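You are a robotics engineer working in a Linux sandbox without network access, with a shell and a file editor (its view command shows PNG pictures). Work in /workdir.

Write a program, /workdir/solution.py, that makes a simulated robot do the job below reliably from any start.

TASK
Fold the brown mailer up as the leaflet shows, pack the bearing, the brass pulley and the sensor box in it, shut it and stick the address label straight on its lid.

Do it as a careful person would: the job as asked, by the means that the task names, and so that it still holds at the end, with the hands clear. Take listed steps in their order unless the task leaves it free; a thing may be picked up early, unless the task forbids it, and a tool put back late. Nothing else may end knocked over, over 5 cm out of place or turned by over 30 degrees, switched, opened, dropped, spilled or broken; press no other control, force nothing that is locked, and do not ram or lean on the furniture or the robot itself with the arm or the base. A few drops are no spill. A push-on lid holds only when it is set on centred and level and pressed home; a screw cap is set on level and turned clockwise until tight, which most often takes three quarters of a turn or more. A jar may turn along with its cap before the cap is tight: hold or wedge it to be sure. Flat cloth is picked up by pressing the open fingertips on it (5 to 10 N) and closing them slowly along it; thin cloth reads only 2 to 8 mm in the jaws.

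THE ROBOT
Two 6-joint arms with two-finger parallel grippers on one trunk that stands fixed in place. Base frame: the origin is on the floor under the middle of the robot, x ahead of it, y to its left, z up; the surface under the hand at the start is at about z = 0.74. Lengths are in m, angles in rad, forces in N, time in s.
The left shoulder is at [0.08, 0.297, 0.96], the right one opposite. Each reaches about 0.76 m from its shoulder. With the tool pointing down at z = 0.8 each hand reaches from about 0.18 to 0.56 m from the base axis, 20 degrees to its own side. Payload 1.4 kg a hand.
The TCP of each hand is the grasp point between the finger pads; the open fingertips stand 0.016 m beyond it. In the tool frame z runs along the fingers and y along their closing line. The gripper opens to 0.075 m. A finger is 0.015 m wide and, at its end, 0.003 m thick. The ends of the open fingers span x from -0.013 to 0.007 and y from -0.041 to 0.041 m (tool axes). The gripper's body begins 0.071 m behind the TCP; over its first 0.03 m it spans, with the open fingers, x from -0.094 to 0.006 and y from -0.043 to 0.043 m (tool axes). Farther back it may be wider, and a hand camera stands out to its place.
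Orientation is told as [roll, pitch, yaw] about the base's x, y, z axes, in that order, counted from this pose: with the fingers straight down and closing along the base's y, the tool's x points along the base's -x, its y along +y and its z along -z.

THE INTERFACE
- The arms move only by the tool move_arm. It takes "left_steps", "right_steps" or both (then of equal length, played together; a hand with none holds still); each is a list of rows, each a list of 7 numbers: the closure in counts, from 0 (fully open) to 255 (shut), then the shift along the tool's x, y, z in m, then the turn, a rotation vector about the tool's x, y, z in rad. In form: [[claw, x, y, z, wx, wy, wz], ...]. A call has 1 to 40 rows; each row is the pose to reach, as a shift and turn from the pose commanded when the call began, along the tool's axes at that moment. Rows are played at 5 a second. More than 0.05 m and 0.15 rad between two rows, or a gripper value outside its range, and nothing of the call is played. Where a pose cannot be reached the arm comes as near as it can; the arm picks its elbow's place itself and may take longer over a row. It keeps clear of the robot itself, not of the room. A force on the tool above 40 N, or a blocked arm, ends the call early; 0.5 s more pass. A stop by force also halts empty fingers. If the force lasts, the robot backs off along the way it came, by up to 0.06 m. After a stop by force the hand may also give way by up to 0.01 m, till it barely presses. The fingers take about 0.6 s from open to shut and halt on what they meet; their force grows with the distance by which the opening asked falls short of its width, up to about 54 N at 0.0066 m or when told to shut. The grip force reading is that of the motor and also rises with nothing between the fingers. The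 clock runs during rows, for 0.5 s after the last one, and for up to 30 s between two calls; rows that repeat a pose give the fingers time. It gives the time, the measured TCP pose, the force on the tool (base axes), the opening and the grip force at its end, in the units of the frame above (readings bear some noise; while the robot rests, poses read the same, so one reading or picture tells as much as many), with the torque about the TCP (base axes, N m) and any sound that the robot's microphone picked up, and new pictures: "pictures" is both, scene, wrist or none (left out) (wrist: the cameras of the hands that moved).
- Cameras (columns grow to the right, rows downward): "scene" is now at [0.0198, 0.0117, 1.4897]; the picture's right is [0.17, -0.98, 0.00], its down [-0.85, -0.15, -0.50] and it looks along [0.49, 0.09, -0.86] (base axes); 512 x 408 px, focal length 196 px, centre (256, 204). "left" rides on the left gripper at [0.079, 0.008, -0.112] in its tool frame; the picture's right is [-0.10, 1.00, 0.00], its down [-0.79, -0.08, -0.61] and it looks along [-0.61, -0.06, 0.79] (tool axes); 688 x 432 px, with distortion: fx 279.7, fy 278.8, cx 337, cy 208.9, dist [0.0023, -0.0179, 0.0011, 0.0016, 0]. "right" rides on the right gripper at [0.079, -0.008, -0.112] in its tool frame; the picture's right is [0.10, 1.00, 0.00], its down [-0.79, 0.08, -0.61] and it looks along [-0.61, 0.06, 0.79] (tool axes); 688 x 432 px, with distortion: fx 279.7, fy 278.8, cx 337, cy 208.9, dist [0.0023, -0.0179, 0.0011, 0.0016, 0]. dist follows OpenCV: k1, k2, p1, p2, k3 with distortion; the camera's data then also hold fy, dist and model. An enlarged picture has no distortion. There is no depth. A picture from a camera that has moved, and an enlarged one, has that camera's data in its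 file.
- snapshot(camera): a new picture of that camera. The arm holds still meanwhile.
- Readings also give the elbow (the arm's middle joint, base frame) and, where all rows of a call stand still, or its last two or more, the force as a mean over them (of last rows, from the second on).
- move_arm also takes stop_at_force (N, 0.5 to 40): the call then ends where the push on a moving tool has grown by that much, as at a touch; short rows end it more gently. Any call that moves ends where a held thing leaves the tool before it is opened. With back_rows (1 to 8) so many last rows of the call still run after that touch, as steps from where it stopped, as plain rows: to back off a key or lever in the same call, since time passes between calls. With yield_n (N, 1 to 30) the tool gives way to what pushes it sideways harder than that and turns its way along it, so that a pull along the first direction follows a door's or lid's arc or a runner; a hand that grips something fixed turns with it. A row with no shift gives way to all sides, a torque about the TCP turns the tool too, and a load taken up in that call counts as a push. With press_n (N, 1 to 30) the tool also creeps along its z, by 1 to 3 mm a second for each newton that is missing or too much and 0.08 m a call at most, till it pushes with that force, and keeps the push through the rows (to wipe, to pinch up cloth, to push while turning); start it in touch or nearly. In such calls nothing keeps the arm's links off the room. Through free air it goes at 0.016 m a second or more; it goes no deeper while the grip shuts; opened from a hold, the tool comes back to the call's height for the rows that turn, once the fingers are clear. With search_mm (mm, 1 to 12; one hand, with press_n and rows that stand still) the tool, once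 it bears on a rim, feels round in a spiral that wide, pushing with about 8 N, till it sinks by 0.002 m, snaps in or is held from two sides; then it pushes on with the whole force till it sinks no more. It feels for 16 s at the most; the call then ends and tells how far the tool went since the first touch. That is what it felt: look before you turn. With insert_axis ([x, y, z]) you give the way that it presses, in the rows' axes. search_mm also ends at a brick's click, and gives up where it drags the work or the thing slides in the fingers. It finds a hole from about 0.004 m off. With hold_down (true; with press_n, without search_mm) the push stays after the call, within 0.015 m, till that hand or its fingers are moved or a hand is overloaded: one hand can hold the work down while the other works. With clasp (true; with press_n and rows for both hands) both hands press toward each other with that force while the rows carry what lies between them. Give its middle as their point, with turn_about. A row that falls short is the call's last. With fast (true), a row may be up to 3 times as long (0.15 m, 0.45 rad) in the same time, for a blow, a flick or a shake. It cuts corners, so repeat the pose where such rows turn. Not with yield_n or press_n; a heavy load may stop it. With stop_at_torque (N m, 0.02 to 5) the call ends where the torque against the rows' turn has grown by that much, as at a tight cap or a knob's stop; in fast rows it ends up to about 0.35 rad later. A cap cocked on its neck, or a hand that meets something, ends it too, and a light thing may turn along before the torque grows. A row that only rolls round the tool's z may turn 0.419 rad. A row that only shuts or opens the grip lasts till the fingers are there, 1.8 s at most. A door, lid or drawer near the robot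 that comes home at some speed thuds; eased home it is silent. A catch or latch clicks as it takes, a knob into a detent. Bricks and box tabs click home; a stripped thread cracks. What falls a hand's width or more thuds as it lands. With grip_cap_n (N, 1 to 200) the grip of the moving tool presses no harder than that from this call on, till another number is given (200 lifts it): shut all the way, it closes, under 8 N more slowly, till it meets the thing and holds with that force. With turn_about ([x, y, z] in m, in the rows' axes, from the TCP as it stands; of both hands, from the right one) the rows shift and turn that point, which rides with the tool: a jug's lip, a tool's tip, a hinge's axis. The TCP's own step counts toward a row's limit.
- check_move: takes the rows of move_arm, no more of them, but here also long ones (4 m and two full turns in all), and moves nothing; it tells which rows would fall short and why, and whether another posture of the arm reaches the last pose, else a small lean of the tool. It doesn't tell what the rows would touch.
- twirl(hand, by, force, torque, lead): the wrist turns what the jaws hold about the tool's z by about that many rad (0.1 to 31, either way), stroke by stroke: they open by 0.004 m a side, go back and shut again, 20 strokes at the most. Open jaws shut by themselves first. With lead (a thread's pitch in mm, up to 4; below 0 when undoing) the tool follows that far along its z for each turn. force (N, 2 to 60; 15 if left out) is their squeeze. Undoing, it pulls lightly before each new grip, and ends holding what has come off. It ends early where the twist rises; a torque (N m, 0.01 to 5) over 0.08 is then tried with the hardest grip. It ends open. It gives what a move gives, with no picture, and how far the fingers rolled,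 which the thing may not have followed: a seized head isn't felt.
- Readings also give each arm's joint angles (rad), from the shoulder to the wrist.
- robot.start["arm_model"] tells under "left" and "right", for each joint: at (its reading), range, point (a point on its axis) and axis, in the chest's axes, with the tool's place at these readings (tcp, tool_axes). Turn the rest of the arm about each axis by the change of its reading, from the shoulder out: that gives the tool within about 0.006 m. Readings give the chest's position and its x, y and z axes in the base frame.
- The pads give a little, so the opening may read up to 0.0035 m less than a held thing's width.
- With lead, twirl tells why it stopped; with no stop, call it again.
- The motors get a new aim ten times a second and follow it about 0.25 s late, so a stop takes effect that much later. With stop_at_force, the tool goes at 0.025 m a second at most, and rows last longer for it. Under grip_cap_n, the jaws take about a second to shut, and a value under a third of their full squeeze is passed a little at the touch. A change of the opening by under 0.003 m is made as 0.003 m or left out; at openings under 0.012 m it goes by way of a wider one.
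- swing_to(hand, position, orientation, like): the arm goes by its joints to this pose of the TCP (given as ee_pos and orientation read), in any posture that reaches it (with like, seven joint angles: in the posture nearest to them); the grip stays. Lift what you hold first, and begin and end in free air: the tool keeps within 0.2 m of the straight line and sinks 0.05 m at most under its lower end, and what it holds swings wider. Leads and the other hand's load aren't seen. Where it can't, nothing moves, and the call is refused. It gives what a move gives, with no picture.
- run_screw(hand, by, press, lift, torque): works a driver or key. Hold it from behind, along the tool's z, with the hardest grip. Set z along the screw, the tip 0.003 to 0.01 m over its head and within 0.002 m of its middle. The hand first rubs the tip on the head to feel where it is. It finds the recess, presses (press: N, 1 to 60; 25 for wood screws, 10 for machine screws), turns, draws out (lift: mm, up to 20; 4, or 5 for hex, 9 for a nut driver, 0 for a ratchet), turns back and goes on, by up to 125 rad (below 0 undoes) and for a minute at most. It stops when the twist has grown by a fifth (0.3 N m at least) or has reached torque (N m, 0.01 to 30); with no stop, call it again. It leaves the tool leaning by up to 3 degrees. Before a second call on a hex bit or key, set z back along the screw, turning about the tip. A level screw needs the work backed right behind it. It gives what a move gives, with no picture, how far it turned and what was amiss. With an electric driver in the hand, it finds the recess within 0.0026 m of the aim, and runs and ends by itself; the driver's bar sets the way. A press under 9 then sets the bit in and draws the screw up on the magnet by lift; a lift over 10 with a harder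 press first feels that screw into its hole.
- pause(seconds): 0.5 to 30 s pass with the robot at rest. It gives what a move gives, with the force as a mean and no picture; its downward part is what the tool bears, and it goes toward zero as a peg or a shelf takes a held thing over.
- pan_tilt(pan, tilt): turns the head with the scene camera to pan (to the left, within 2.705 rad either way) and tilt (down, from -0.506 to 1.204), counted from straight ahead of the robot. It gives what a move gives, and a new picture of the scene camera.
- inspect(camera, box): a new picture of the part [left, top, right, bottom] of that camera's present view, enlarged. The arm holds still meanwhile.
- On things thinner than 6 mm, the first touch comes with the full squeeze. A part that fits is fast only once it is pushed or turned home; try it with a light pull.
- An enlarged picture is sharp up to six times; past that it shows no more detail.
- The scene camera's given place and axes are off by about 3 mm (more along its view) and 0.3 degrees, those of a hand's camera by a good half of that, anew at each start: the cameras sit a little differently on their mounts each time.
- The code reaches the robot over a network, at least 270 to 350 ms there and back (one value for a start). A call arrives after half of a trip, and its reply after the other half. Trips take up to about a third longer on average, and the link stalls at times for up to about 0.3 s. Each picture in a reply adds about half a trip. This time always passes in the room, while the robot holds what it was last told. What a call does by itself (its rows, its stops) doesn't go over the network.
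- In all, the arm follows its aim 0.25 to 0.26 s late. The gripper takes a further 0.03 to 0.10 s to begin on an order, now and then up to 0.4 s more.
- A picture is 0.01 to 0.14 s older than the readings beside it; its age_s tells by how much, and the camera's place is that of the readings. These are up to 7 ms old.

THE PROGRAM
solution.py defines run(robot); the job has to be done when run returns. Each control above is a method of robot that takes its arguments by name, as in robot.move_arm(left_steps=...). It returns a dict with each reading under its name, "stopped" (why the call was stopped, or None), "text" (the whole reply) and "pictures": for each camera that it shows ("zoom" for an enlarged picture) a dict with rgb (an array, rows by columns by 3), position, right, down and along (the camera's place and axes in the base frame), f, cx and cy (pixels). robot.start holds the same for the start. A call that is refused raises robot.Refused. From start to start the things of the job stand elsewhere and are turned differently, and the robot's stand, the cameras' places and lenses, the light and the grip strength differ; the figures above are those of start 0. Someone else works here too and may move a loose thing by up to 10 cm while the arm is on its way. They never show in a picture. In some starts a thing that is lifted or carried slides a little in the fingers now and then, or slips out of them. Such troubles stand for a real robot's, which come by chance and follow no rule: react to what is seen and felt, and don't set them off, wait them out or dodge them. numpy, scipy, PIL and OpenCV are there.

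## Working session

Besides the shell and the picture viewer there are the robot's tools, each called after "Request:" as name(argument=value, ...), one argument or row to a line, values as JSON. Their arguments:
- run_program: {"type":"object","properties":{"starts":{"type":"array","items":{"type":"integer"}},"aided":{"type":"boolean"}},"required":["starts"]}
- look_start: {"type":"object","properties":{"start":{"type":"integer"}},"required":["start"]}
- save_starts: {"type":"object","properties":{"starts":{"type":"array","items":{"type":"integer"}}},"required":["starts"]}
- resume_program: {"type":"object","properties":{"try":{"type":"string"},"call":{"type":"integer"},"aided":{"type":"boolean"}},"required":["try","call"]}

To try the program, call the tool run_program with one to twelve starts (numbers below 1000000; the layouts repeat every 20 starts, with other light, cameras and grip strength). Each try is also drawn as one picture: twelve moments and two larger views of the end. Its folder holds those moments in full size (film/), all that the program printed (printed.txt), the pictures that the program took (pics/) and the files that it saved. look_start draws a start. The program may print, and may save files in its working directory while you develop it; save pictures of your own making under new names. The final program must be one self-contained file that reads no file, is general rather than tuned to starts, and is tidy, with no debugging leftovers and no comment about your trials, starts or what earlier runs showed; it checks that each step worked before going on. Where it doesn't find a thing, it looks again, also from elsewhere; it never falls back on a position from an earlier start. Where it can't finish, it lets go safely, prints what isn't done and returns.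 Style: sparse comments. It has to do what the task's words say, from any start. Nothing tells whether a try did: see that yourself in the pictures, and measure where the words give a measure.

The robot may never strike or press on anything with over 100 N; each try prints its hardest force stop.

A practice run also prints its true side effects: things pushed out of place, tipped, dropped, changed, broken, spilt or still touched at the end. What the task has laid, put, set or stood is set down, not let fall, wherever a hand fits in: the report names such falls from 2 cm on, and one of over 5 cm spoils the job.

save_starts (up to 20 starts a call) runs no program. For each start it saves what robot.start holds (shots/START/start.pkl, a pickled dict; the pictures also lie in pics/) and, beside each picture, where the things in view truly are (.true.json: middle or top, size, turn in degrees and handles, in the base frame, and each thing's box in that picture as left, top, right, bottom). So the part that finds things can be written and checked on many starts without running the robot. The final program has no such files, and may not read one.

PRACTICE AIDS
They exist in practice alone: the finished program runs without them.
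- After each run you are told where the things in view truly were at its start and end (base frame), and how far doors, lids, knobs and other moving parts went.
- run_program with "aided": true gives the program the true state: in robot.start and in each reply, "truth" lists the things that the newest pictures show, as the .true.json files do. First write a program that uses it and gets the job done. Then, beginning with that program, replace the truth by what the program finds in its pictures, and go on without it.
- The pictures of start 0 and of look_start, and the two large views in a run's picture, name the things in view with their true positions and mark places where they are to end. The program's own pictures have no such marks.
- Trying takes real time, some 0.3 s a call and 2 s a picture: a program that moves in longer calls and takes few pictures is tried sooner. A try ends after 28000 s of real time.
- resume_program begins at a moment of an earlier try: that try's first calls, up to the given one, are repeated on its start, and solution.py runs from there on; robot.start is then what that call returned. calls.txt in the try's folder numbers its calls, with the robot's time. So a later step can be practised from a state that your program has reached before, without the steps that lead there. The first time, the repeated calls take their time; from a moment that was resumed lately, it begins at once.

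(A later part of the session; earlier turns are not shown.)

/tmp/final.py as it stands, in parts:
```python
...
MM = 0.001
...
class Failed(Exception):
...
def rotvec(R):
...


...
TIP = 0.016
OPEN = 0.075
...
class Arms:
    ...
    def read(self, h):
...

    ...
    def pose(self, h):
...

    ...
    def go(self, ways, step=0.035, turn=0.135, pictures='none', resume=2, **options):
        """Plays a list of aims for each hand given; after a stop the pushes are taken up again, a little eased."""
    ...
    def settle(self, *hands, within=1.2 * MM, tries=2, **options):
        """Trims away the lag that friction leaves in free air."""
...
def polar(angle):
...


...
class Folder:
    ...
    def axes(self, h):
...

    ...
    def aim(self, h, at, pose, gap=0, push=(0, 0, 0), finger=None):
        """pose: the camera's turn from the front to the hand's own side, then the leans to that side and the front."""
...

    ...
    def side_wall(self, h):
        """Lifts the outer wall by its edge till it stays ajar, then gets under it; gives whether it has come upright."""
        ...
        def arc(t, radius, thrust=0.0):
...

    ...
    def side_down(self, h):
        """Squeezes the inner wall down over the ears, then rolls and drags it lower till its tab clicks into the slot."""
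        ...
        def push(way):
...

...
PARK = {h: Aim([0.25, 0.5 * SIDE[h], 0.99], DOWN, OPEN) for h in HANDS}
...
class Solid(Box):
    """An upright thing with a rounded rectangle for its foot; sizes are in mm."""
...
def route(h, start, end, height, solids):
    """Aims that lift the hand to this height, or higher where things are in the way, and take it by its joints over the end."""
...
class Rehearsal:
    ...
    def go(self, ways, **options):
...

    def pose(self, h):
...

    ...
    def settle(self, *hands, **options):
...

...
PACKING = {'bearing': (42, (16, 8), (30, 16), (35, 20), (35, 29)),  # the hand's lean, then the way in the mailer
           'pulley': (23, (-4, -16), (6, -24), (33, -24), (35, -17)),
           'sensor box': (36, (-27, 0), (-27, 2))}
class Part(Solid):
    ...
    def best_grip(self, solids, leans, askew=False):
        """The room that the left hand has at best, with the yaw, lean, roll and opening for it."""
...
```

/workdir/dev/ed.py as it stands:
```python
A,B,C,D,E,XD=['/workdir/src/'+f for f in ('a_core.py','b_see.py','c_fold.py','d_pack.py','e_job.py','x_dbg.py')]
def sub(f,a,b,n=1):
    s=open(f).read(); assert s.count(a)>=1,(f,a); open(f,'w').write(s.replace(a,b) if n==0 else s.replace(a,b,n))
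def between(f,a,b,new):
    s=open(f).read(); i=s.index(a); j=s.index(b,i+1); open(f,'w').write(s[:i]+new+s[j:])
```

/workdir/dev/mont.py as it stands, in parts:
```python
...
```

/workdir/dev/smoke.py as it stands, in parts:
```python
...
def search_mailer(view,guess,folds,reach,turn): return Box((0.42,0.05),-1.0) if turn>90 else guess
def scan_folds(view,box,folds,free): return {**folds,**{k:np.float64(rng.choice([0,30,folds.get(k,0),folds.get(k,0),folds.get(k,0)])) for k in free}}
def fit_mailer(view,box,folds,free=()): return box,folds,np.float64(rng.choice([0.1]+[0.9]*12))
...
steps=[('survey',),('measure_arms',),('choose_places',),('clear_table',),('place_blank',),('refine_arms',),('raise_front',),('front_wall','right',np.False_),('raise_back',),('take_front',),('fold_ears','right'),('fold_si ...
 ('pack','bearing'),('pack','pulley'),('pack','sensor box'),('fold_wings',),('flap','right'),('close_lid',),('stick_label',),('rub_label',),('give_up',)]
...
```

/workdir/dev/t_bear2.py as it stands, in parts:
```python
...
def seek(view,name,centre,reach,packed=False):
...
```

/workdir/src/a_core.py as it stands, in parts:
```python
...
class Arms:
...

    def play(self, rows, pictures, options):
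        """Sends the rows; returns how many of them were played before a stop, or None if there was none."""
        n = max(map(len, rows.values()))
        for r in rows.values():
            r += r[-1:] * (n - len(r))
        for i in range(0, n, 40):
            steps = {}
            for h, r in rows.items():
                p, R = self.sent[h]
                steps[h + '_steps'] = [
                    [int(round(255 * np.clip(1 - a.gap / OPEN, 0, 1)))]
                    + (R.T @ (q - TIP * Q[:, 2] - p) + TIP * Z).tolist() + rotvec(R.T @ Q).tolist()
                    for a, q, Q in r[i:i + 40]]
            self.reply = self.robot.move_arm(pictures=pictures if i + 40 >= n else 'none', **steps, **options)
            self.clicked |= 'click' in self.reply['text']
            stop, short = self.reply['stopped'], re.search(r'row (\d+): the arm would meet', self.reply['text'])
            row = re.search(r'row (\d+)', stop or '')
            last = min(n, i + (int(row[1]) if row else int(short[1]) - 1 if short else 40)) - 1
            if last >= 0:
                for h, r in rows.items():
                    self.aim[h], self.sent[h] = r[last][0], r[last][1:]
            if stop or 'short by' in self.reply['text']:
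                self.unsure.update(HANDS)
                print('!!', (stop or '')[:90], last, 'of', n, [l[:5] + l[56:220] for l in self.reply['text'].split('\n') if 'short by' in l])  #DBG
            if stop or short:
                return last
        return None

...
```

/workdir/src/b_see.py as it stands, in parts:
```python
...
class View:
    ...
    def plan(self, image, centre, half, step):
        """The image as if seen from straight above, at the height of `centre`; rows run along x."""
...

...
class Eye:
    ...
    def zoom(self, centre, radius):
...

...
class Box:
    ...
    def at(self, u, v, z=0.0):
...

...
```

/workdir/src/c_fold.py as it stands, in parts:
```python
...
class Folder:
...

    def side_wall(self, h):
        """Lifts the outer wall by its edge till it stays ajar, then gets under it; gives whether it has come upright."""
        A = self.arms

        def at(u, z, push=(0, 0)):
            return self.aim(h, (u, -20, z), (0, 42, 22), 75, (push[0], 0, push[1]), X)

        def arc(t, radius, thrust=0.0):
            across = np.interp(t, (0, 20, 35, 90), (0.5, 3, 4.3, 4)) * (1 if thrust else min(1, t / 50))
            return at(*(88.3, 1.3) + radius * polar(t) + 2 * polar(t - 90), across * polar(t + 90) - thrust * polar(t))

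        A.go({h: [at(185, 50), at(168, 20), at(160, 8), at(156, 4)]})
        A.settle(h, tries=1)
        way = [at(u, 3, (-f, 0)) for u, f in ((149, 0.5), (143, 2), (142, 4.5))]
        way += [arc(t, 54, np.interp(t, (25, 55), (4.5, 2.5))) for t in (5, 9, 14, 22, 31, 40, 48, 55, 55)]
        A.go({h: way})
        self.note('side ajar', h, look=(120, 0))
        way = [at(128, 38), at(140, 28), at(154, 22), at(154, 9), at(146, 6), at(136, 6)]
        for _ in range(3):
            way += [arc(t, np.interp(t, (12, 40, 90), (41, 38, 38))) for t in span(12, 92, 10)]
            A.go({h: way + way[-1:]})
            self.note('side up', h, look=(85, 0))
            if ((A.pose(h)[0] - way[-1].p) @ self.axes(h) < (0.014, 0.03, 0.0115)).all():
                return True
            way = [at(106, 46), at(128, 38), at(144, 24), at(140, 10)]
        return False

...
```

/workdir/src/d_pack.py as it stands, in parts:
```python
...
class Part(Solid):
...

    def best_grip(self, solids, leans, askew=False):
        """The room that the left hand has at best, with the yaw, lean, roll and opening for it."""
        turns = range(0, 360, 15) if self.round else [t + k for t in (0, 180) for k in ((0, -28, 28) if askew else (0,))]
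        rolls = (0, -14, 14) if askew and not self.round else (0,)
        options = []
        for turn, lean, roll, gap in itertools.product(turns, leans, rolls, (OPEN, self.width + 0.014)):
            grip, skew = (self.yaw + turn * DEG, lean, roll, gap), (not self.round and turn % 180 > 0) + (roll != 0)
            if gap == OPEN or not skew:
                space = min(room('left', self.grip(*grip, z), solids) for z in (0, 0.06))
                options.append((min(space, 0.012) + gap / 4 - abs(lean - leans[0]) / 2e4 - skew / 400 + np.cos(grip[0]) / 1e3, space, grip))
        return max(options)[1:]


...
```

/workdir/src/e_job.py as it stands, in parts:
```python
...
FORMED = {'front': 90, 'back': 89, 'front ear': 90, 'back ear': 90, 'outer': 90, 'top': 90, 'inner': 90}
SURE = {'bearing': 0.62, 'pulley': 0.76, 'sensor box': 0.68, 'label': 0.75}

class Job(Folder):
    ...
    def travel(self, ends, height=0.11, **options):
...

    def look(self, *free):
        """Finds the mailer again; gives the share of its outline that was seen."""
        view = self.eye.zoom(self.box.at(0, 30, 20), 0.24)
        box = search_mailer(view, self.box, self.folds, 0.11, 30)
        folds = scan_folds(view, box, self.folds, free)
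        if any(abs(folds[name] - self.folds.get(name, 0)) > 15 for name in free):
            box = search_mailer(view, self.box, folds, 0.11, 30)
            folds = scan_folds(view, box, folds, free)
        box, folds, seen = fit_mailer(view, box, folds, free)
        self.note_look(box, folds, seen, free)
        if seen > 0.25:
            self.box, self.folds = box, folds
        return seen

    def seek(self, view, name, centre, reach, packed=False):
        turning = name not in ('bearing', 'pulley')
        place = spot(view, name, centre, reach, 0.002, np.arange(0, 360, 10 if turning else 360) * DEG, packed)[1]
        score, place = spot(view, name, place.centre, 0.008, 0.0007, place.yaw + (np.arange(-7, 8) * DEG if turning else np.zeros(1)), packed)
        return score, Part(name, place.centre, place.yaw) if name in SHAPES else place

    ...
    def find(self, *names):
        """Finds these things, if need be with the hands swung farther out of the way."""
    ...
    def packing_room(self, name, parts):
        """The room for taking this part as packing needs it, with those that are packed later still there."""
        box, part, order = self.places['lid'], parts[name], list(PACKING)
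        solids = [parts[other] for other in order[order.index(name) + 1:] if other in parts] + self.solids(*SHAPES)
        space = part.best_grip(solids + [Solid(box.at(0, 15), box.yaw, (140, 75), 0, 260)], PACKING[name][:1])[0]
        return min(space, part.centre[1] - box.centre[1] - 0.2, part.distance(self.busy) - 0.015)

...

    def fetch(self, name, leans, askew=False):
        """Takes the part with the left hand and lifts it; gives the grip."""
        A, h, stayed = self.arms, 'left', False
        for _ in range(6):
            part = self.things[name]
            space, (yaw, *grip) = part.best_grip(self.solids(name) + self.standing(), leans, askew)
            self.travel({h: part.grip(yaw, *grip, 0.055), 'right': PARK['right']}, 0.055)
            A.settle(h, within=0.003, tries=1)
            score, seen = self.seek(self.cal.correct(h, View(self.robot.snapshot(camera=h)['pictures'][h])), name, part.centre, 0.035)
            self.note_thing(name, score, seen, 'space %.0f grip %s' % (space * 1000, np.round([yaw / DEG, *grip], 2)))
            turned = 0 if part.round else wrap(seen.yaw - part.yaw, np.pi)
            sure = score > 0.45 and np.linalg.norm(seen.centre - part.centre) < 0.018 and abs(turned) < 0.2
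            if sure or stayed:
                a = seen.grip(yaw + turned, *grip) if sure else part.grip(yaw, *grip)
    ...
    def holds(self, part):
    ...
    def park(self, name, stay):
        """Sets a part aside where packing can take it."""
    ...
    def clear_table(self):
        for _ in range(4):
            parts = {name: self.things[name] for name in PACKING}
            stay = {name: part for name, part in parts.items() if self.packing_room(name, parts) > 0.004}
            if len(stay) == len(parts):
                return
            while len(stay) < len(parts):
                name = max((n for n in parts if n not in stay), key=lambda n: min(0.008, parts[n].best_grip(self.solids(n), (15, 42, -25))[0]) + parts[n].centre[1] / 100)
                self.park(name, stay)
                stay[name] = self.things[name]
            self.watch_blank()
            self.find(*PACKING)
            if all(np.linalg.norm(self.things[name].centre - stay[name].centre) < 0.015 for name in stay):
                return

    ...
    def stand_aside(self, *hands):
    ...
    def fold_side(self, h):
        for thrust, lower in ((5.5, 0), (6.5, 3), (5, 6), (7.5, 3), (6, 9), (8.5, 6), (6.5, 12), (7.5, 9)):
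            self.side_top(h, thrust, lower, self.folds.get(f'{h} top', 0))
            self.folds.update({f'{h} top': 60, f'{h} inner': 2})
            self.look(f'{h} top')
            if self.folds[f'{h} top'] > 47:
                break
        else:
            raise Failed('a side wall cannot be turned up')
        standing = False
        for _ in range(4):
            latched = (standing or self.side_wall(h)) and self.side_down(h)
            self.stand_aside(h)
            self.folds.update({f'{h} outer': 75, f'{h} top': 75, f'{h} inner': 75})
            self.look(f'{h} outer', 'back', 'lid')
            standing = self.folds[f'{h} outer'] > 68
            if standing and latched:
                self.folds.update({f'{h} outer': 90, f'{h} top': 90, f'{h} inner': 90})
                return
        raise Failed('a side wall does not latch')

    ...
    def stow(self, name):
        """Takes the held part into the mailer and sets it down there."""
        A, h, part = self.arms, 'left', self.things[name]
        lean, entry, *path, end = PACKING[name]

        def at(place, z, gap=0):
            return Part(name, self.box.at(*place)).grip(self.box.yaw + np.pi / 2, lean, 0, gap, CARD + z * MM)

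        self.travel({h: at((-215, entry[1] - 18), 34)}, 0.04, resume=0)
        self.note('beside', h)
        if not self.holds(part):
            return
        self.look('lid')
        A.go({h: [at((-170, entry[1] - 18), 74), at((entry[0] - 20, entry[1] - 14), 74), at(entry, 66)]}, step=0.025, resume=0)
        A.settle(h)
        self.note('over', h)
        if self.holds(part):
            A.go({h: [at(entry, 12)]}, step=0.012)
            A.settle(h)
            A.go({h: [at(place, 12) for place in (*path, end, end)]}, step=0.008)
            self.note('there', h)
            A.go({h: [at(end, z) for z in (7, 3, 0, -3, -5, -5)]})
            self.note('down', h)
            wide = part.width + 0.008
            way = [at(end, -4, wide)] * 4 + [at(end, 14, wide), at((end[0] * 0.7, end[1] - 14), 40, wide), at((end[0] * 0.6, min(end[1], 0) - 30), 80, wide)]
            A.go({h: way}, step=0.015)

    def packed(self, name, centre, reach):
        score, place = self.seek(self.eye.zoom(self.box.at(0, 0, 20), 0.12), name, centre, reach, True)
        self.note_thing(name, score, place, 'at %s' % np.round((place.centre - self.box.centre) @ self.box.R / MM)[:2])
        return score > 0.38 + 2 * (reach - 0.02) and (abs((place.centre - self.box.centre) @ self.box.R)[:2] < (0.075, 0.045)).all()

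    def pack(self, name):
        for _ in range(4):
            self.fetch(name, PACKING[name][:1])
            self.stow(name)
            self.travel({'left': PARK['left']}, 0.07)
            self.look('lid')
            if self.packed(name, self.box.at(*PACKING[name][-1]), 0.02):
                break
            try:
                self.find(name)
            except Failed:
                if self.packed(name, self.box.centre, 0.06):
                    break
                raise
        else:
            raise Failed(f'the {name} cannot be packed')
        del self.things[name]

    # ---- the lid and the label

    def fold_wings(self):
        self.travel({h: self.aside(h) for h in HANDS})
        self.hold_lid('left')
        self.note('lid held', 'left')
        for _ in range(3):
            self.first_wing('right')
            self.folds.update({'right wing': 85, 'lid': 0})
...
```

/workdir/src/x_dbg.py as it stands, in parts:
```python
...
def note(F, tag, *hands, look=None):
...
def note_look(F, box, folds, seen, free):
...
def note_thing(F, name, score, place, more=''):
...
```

```bash
cd /workdir; grep -h " at \[" runs/09[45]*/log.txt | grep -v stuck | awk '{print $2, ($2=="sensor")?$4:$3}' | sort | awk '{a[$1]=a[$1]" "$2} END{for(k in a) print k, a[k]}'; cat > /tmp/e.py <<'EOF'
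exec(open('/workdir/dev/ed.py').read())
sub(E,"SURE = {'bearing': 0.62, 'pulley': 0.76,","SURE = {'bearing': 0.68, 'pulley': 0.73,")
# asking the robot about its own body
sub(A,"""            steps = {}
            for h, r in rows.items():
                p, R = self.sent[h]
                steps[h + '_steps'] = [
                    [int(round(255 * np.clip(1 - a.gap / OPEN, 0, 1)))]
                    + (R.T @ (q - TIP * Q[:, 2] - p) + TIP * Z).tolist() + rotvec(R.T @ Q).tolist()
                    for a, q, Q in r[i:i + 40]]
""","""            steps = {h + '_steps': self.steps(h, r[i:i + 40]) for h, r in rows.items()}
""")
sub(A,"""    def play(self, rows, pictures, options):
""","""    def steps(self, h, rows):
        p, R = self.sent[h]
        return [[int(round(255 * np.clip(1 - a.gap / OPEN, 0, 1)))] + (R.T @ (q - TIP * Q[:, 2] - p) + TIP * Z).tolist() + rotvec(R.T @ Q).tolist()
                for a, q, Q in rows]

    def blocked(self, h, way):
        \"\"\"Asks the robot whether its own body is in the way of these aims.\"\"\"
        rows = self.plan({h: way}, 0.047, 0.143)[h]
        with contextlib.suppress(self.robot.Refused):
            return 'would meet' in self.robot.check_move(**{h + '_steps': self.steps(h, rows[::-1 - len(rows) // 40][::-1])})['text']
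        return False

    def play(self, rows, pictures, options):
""")
sub(D,'''    def best_grip(self, solids, leans, askew=False):
        """The room that the left hand has at best, with the yaw, lean, roll and opening for it."""''','''    def grips(self, solids, leans, askew=False):
        """The left hand's grips, the best first: the room that each has, and its yaw, lean, roll and opening."""''')
sub(D,"        return max(options)[1:]\n","        return [option[1:] for option in sorted(options, reverse=True)]\n")
sub(E,"space = part.best_grip(solids + [Solid(box.at(0, 15), box.yaw, (140, 75), 0, 260)], PACKING[name][:1])[0]","space = part.grips(solids + [Solid(box.at(0, 15), box.yaw, (140, 75), 0, 260)], PACKING[name][:1])[0][0]")
sub(E,"parts[n].best_grip(self.solids(n), (15, 42, -25))[0])","parts[n].grips(self.solids(n), (15, 42, -25))[0][0])")
sub(E,'''    def fetch(self, name, leans, askew=False):
''','''    def choose_grip(self, name, leans, askew=False):
        """The best grip on the part that the robot's body allows, and its room; if there is none, the room is below zero."""
        part, solids = self.things[name], self.solids(name) + self.standing()
        options = part.grips(solids, leans, askew)
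        for space, grip in options[:12]:
            ends = [part.grip(*grip, z) for z in (0.055, 0)]
            if space > min(options[0][0], 0) - 0.003 and not self.arms.blocked('left', route('left', self.arms.aim['left'], ends[0], 0.055, solids) + ends):
                return space, grip
        return -1, options[0][1]

    def fetch(self, name, leans, askew=False):
''')
sub(E,"part.best_grip(self.solids(name) + self.standing(), leans, askew)","self.choose_grip(name, leans, askew)")
sub(E,'''        """Takes the held part into the mailer and sets it down there."""''','''        """Takes the held part into the mailer and sets it down there; False if it has slipped on the way."""''')
between(E,"        if not self.holds(part):\n            return\n        self.look('lid')","    # ---- the lid and the label",'''        if not self.holds(part):
            return False
        self.look('lid')
        A.go({h: [at((-170, entry[1] - 18), 74), at((entry[0] - 20, entry[1] - 14), 74), at(entry, 66)]}, step=0.025, resume=0)
        A.settle(h)
        self.note('over', h)
        if not self.holds(part):
            return False
        A.go({h: [at(entry, 12)]}, step=0.012)
        A.settle(h)
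        A.go({h: [at(place, 12) for place in (*path, end, end)]}, step=0.008)
        self.note('there', h)
        A.go({h: [at(end, z) for z in (7, 3, 0, -3, -5, -5)]})
        self.note('down', h)
        wide = part.width + 0.008
        way = [at(end, -4, wide)] * 4 + [at(end, 14, wide), at((end[0] * 0.7, end[1] - 14), 40, wide), at((end[0] * 0.6, min(end[1], 0) - 30), 80, wide)]
        A.go({h: way}, step=0.015)
        return True

    def in_mailer(self, place):
        return (abs((place.centre - self.box.centre) @ self.box.R)[:2] < (0.075, 0.045)).all()

    def packed(self, name, centre, reach, least):
        score, place = self.seek(self.eye.zoom(self.box.at(0, 0, 20), 0.12), name, centre, reach, True)
        self.note_thing(name, score, place, 'at %s' % np.round((place.centre - self.box.centre) @ self.box.R / MM)[:2])
        return score > least and self.in_mailer(place)

    def pack(self, name):
        lean, *_, end = PACKING[name]
        for _ in range(4):
            if self.choose_grip(name, [lean])[0] < -0.001:
                self.park(name, {other: self.things[other] for other in PACKING if other in self.things and other != name})
                self.travel(PARK)
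                self.find(name)
            self.fetch(name, [lean])
            kept = self.stow(name)
            self.travel({'left': PARK['left']}, 0.07)
            self.look('lid')
            if kept and self.packed(name, self.box.at(*end), 0.02, 0.38):
                break
            try:
                self.find(name)
            except Failed:
                if self.packed(name, self.box.centre, 0.06, 0.46):
                    break
                raise
            if self.in_mailer(self.things[name]):
                break
        else:
            raise Failed(f'the {name} cannot be packed')
        del self.things[name]

''')
# two guesses for a side wall
between(E,"    def look(self, *free):","    def seek(self",'''    def look(self, *free, guesses=({},)):
        """Finds the mailer again, trying each guess at its folds; gives the share of its outline that was seen."""
        view = self.eye.zoom(self.box.at(0, 30, 20), 0.24)

        def fit(guess):
            box = search_mailer(view, self.box, guess, 0.11, 30)
            folds = scan_folds(view, box, guess, free)
            if any(abs(folds[name] - guess.get(name, 0)) > 15 for name in free):
                box = search_mailer(view, self.box, folds, 0.11, 30)
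                folds = scan_folds(view, box, folds, free)
            return fit_mailer(view, box, folds, free)

        box, folds, seen = max((fit({**self.folds, **guess}) for guess in guesses), key=lambda f: f[2])
        self.note_look(box, folds, seen, free)
        if seen > 0.25:
            self.box, self.folds = box, folds
        return seen

''')
between(E,"        standing = False\n        for _ in range(4):","        raise Failed('a side wall does not latch')",'''        standing, panels = False, (f'{h} outer', f'{h} top', f'{h} inner')
        for lower in (0, 2, 3.5, 1, 5, 2):
            latched = (standing or self.side_wall(h, lower)) and self.side_down(h)
            self.stand_aside(h)
            guesses = [(88, 90, 85)] if latched else [(75, 75, 75), (35, 65, 5), (3, 65, 5)]
            self.look(f'{h} outer', 'back', 'lid', guesses=[dict(zip(panels, guess)) for guess in guesses])
            standing = self.folds[f'{h} outer'] > 68
            if standing and latched:
                self.folds.update(dict.fromkeys(panels, 90))
                return
''')
sub(C,"    def side_wall(self, h):","    def side_wall(self, h, lower=0):")
sub(C,"return self.aim(h, (u, -20, z), (0, 42, 22), 75, (push[0], 0, push[1]), X)","return self.aim(h, (u, -20, z - lower * (z < 12)), (0, 42, 22), 75, (push[0], 0, push[1]), X)")
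sub(C,"""            if ((A.pose(h)[0] - way[-1].p) @ self.axes(h) < (0.014, 0.03, 0.0115)).all():
                return True
""","""            off = (A.pose(h)[0] - way[-1].p) @ self.axes(h)
            if (off < (0.014, 0.03, 0.0115)).all():
                return off[0] > -0.0115
""")
EOF
python3 /tmp/e.py; sed -i 's/\.best_grip(\([^]]*\))\[0\]/.grips(\1)[0][0]/' dev/t_plan.py; grep -n best_grip dev/*.py src/*.py | cut -c1-150; cat dev/smoke.py
```

```text
pulley  0.47 0.48 0.48 0.49 0.49 0.51 0.51 0.52 0.53 0.54 0.59 0.65 0.66 0.68 0.68 0.68 0.70 0.70 0.70 0.71
sensor  0.31 0.31 0.31 0.31 0.63 0.64 0.65 0.65 0.66 0.66 0.66 0.67 0.68 0.68 0.68 0.69 0.69 0.69 0.70 0.71 0.71 0.73 0.74
bearing  0.48 0.48 0.50 0.53 0.53 0.54 0.54 0.55 0.55 0.55 0.55 0.55 0.56 0.56 0.56 0.57 0.58 0.63 0.66 0.69
dev/t_plan.py:23:        sp,g=parts[name].best_grip(J.solids(name),(15,0,28,42,52,-12,-25),True); p,yaw=J.parking_spot(name,g,stay); stay[name]=J.thin
src/e5.py:72:        space, *grip = best_grip(part, [PACKING[name][0]], solids); print(name, space, np.round(np.array(grip[:2]) / DEG), grip[2])
"""Runs every step against a mock robot and mock perception, to catch programming errors."""
import sys,pickle,traceback,subprocess,time
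subprocess.run(['/workdir/mkfinal','/tmp/final.py'])
if len(sys.argv)>2:
    src=''.join(open('/workdir/src/'+f).read() for f in ('a_core.py','b_see.py','c_fold.py','d_pack.py','e_job.py','f_run.py'))+open('/workdir/src/x_dbg.py').read().replace("sys.stdout = open('log.txt', 'w', buffering=1)","sys.stdout=open('/dev/null','w')")
else: src=open('/tmp/final.py').read()
exec(compile(src,'final','exec'))
rng=np.random.default_rng(int(sys.argv[1]))
start=pickle.load(open('/workdir/shots/3/start.pkl','rb'))
class Mock:
    class Refused(Exception): pass
    def __init__(s): s.start=start; s.r=dict(start); s.n=0; s.last=s.seen=start
    def out(s): s.n+=1; s.r=dict(s.r,stopped=None,text='click' if rng.random()<0.2 else '',pictures={**start['pictures'],'zoom':start['pictures']['scene']}); return s.r
    def move_arm(s,pictures=None,left_steps=None,right_steps=None,**k):
        s.r=dict(s.r)
        if left_steps and right_steps: assert len(left_steps)==len(right_steps)
        for h,rows in (('left',left_steps),('right',right_steps)):
            if not rows: continue
            a=np.array(rows); assert 1<=len(a)<=40 and a.shape[1]==7 and np.isfinite(a).all() and (a[:,0]>=0).all() and (a[:,0]<=255).all()
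            P=np.vstack([np.zeros(3),a[:,1:4]]); assert np.linalg.norm(np.diff(P,axis=0),axis=1).max()<0.05
            Q=Rotation.from_rotvec(np.vstack([np.zeros(3),a[:,4:]])); assert (Q[:-1].inv()*Q[1:]).magnitude().max()<0.15
            R=Rotation.from_euler('xyz',s.r[h+'_orientation']).as_matrix()@DOWN
            s.r[h+'_ee_pos']=list(s.r[h+'_ee_pos']+R@a[-1,1:4]); s.r[h+'_orientation']=list(Rotation.from_matrix(R@rot(a[-1,4:])@DOWN).as_euler('xyz'))
            s.r[h+'_finger_gap']=max(0.075*(1-a[-1,0]/255),rng.choice([0.002,0.005,0.044,0.044,0.044]))
        return s.out()
    def __getattr__(s,n): return lambda **k: s.out()
WHERE={'bearing':(0.3,0.2),'pulley':(0.5,0.3),'sensor box':(0.6,0.2),'label':(0.5,-0.33)}
def search_mailer(view,guess,folds,reach,turn): return Box((0.42,0.05),-1.0) if turn>90 else guess
def scan_folds(view,box,folds,free): return {**folds,**{k:np.float64(rng.choice([0,30,folds.get(k,0),folds.get(k,0),folds.get(k,0)])) for k in free}}
def fit_mailer(view,box,folds,free=()): return box,folds,np.float64(rng.choice([0.1]+[0.9]*12))
def spot(view,name,centre,reach,step,yaws,packed=False): return np.float32(rng.choice([0.2]+[0.9]*8)),Box(WHERE[name] if reach>0.1 else centre,-1.5)
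def find_leaflet(v): return Box((0.75,0),-np.pi/2)
def table_edge(v,s,w): return np.array([0.2,0.6,TABLE])
def place_camera(view,box,span): return (view.at,view.R,np.eye(6)*1e-6) if rng.random()<0.7 else None
Eye.gauge=lambda s,b:None
m=Mock(); F=Job(m); t=time.time()
steps=[('survey',),('measure_arms',),('choose_places',),('clear_table',),('place_blank',),('refine_arms',),('raise_front',),('front_wall','right',np.False_),('raise_back',),('take_front',),('fold_ears','right'),('fold_side','right'),('side_wall','right'),('side_down','right'),('change_hands',),('fold_ears','left'),('fold_side','left'),('set_for_packing',),
 ('pack','bearing'),('pack','pulley'),('pack','sensor box'),('fold_wings',),('flap','right'),('close_lid',),('stick_label',),('rub_label',),('give_up',)]
for n,*a in steps:
    try: getattr(F,n)(*a)
    except Failed as e: print(n,'failed:',e,file=sys.stderr); F.give_up()
    except Exception: print(n,traceback.format_exc()[-500:],file=sys.stderr)
run(Mock())
print('calls',m.n,'t %.0f'%(time.time()-t),file=sys.stderr)
```

```bash
cd /workdir; cat > /tmp/e.py <<'EOF'
exec(open('/workdir/dev/ed.py').read())
sub(E,"if self.packed(name, self.box.centre, 0.06, 0.46):","if kept or self.packed(name, self.box.centre, 0.06, 0.46):")
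EOF
python3 /tmp/e.py; sed -i 's/sp,g=parts\[name\].best_grip(J.solids(name),(15,0,28,42,52,-12,-25),True)/sp,g=parts[name].grips(J.solids(name),(15,0,28,42,52,-12,-25),True)[0]/' dev/t_plan.py; python3 dev/smoke.py 1 dbg; ./mk side2 'PEEK=("top bent","side ajar","side up")'
```

```text
1963 lines
fold_side failed: a side wall does not latch
fold_side failed: a side wall does not latch
calls 583 t 56
```

Request:
resume_program(
  try="095_start149",
  call=159,
  aided=true,
)

```text
start 149: the program ran to its end; ended at 537 s after 27 calls; force stops 0; side effects: spares box right side is still touched; spares box right inner is still touched; picture: runs/096_start149/film.png
truly, at the start (base frame, m): brown mailer middle [0.269, -0.191, 0.741], turned -70.0 degrees; bearing middle [0.401, 0.04, 0.749], turned -127.0 degrees; brown mailer inside top [0.273, -0.19, 0.743], turned -70.0 degrees; brass pulley middle [0.376, 0.17, 0.753], turned -142.0 degrees; sensor box middle [0.233, 0.256, 0.753], turned -110.0 degrees; address label middle [0.443, -0.44, 0.815], turned -113.0 degrees; brown mailer back wall middle [0.343, -0.164, 0.741], turned to -0.0 degrees (shut 90.0, open 0.0); brown mailer front wall middle [0.196, -0.218, 0.741], turned to 0.0 degrees (shut 90.0, open 0.0); brown mailer left outer wall middle [0.23, -0.083, 0.741], turned to -0.0 degrees (shut 90.0, open 0.0); brown mailer right outer wall middle [0.309, -0.299, 0.741], turned to -0.0 degrees (shut 90.0, open 0.0); brown mailer left back ear middle [0.304, -0.064, 0.741], turned to 0.0 degrees (shut 90.0, open 0.0); brown mailer right back ear middle [0.378, -0.265, 0.741], turned to 0.0 degrees (shut 90.0, open 0.0); brown mailer left front ear middle [0.16, -0.117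, 0.741], turned to -0.0 degrees (shut 90.0, open 0.0); brown mailer right front ear middle [0.234, -0.318, 0.741], turned to -0.0 degrees (shut 90.0, open 0.0); brown mailer left wall top middle [0.219, -0.055, 0.741], turned to -0.0 degrees (shut 90.0, open 0.0); brown mailer right wall top middle [0.319, -0.327, 0.741], turned to -0.0 degrees (shut 90.0, open 0.0)
truly, at the end (base frame, m): brown mailer middle [0.398, -0.005, 0.741], turned -89.0 degrees; bearing middle [0.319, 0.351, 0.749], turned -126.0 degrees; brown mailer inside top [0.402, -0.005, 0.743], turned -89.0 degrees; brass pulley middle [0.437, 0.349, 0.753], turned -143.0 degrees; sensor box middle [0.233, 0.256, 0.753], turned -110.0 degrees; brown mailer right front ear middle [0.371, -0.091, 0.767], turned to 89.5 degrees (shut 90.0, open 0.0); brown mailer right wall top middle [0.4, -0.09, 0.794], turned to 94.6 degrees (shut 90.0, open 0.0); brown mailer right inner wall middle [0.4, -0.087, 0.768], turned to 85.9 degrees (shut 90.0, open 0.0); brown mailer right outer wall middle [0.4, -0.093, 0.768], turned to 90.0 degrees (shut 90.0, open 0.0); brown mailer right back ear middle [0.43, -0.089, 0.767], turned to 89.5 degrees (shut 90.0, open 0.0); brown mailer front wall middle [0.346, -0.006, 0.768], turned to 89.3 degrees (shut 90.0, open 0.0); brown mailer right lid wing middle [0.452, -0.1, 0.845], turned to -0.1 degrees (shut 90.0, open 0.0); brown mailer left lid wing middle [0.448, 0.092, 0.845], turned to 1.0 degrees (shut 90.0, open 0.0); brown mailer left wall top middle [0.396, 0.08, 0.794], turned to 94.8 degrees (shut 90.0, open 0.0); brown mailer back wall middle [0.45, -0.004, 0.768], turned to 89.3 degrees (shut 90.0, open 0.0); brown mailer left outer wall middle [0.396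, 0.084, 0.768], turned to 89.5 degrees (shut 90.0, open 0.0)
truly, parts that move: brown mailer back wall turns from 90 (shut) to 0 (open) degrees: -0 at the start, -0 to 147.9 on the way, 89.3 at the end; brown mailer front wall turns from 90 (shut) to 0 (open) degrees: 0 at the start, 0 to 138.1 on the way, 89.3 at the end; brown mailer left outer wall turns from 90 (shut) to 0 (open) degrees: -0 at the start, -0.1 to 90.6 on the way, 89.5 at the end; brown mailer right outer wall turns from 90 (shut) to 0 (open) degrees: -0 at the start, -0 to 90.5 on the way, 90 at the end; brown mailer left back ear turns from 90 (shut) to 0 (open) degrees: 0 at the start, -22.9 to 172 on the way, 89.4 at the end; brown mailer right back ear turns from 90 (shut) to 0 (open) degrees: 0 at the start, -22.9 to 161.7 on the way, 89.5 at the end; brown mailer left front ear turns from 90 (shut) to 0 (open) degrees: -0 at the start, -3.1 to 172 on the way, 89.4 at the end; brown mailer right front ear turns from 90 (shut) to 0 (open) degrees: -0 at the start, -5.9 to 167.6 on the way, 89.5 at the end
```

```bash
cd /workdir; ./lg 096; ls runs/096_start149/pics | tail -22 | tr '\n' ' '
```

```text
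## 096_start149
resumed ears2 mismatch 0.0004
161 [482] edge: l(164 -29 12) e(-1 -2 -2) g71 F(5 0 -2) r(89 -20 29) e(0 -1 0) g9 F(-2 0 14)
162 [485] top bent: l(71 -26 44) e(-2 1 1) g71 F(2 -1 1) fw=89 lbe=90 lfe=90 liw=12 low=6 rbe=90 rfe=90 riw=86 row=90 rwt=95
165 look (403 -8 -89) seen 0.44 err(4 -5 -0.1) left top=63 | bw=89 fw=89 liw=2.9 rbe=90 rfe=90 riw=86 row=90 rwt=95
168 [497] side ajar: l(80 -25 78) e(-12 -1 5) g75 F(2 -1 0) lbe=90 lfe=90 liw=7 low=17 rbe=90 rfe=90 riw=86 row=90 rwt=95
170 [502] side up: l(60 -25 66) e(-1 -1 -1) g75 F(5 -1 1) lbe=90 lfe=90 liw=3.0 low=90 lwt=65 rbe=90 rfe=90 riw=86 row=90 rwt=95
173 [508] stroke 0: l(77 -22 20) e(-8 -2 -3) g22 F(0 1 2)
174 [510] stroke 1: l(77 -27 17) e(-14 -7 -6) g24 F(1 -1 9)
175 [512] stroke 2: l(77 -22 17) e(-8 -2 -5) g21 F(-2 1 4)
176 [515] stroke 3: l(86 -27 15) e(-4 -7 -8) g10 F(0 0 8)
177 [517] stroke 4: l(83 -22 16) e(-2 -2 -6) g9 F(-2 1 2)
!! 11 of 20 ["left : row 13 (row 13: the arm would meet the robot's body; short by 0.006 m and 0.017 rad)"]
178 [521] stroke 5: l(83 -37 23) e(2 -16 -19) g26 F(-5 3 16) CLICK
!! stopped in row 5 (left hand): the held thing left the tool; the commanded pose is now the 4 of 5 []
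184 look (401 -10 -89) seen 0.56 err(3 -5 0.3) left outer=87 back=89 lid=-2 | bw=89 fw=89 lwt=95 rbe=90 rfe=90 riw=86 row=90 rwt=95
== side2: call 185 sim 533 real 998
201_zoom.json 201_zoom.png 203_zoom.json 203_zoom.png 207_zoom.json 207_zoom.png 209_zoom.json 209_zoom.png 223_zoom.json 223_zoom.png 225_scene.json 225_scene.png 
```

```bash
cd /workdir; python3 dev/mont.py 3 0.9 runs/096_start149/pics/{201,207,209}_zoom.png
```

```text
(no output)
```

View /tmp/m.png

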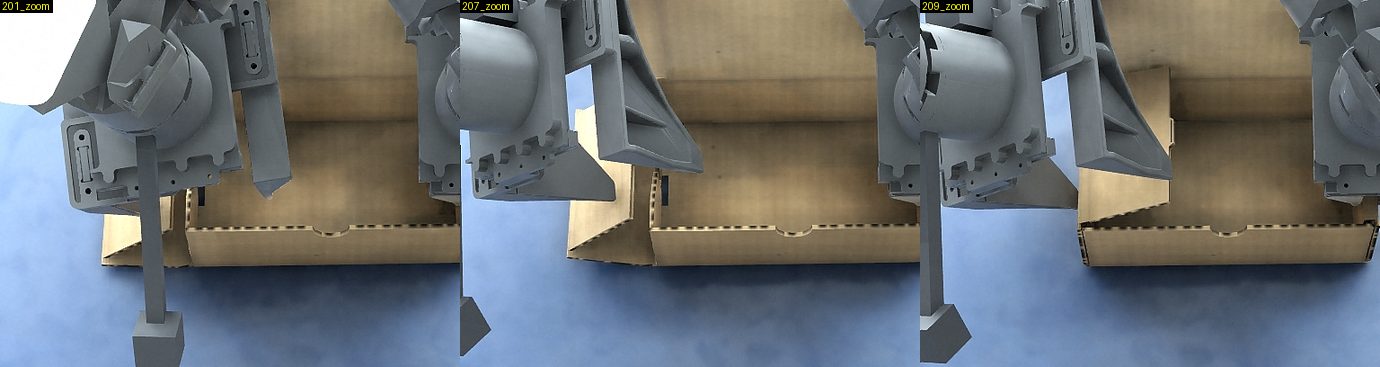

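```bash
cd /workdir; cat > /tmp/e.py <<'EOF'
exec(open('/workdir/dev/ed.py').read())
sub(C,"return self.aim(h, (u, -20, z - lower * (z < 12)), (0, 42, 22)","return self.aim(h, (u, -20, z), (0, 42, 22)")
sub(C,"radius * polar(t) + 2 * polar(t - 90), across","radius * polar(t) + (2 + lower * (thrust > 0)) * polar(t - 90), across")
sub(C,"at(160, 8), at(156, 4)]})","at(160, 8), at(156, 4 - lower / 2)]})")
sub(C,"""        way = [at(u, 3, (-f, 0)) for u, f in ((149, 0.5), (143, 2), (142, 4.5))]
        way += [arc(t, 54, np.interp(t, (25, 55), (4.5, 2.5))) for t""","""        way = [at(u, 3 - lower, (-f, 0)) for u, f in ((149, 0.5), (143, 2), (142, 4.5))]
        way += [arc(t, 54, np.interp(t, (25, 55), (4.5 + lower / 3, 2.5))) for t""")
EOF
python3 /tmp/e.py; python3 dev/smoke.py 2 dbg; ./mk label
```

```text
1963 lines
flap failed: the tuck flap does not fold
calls 559 t 60
```

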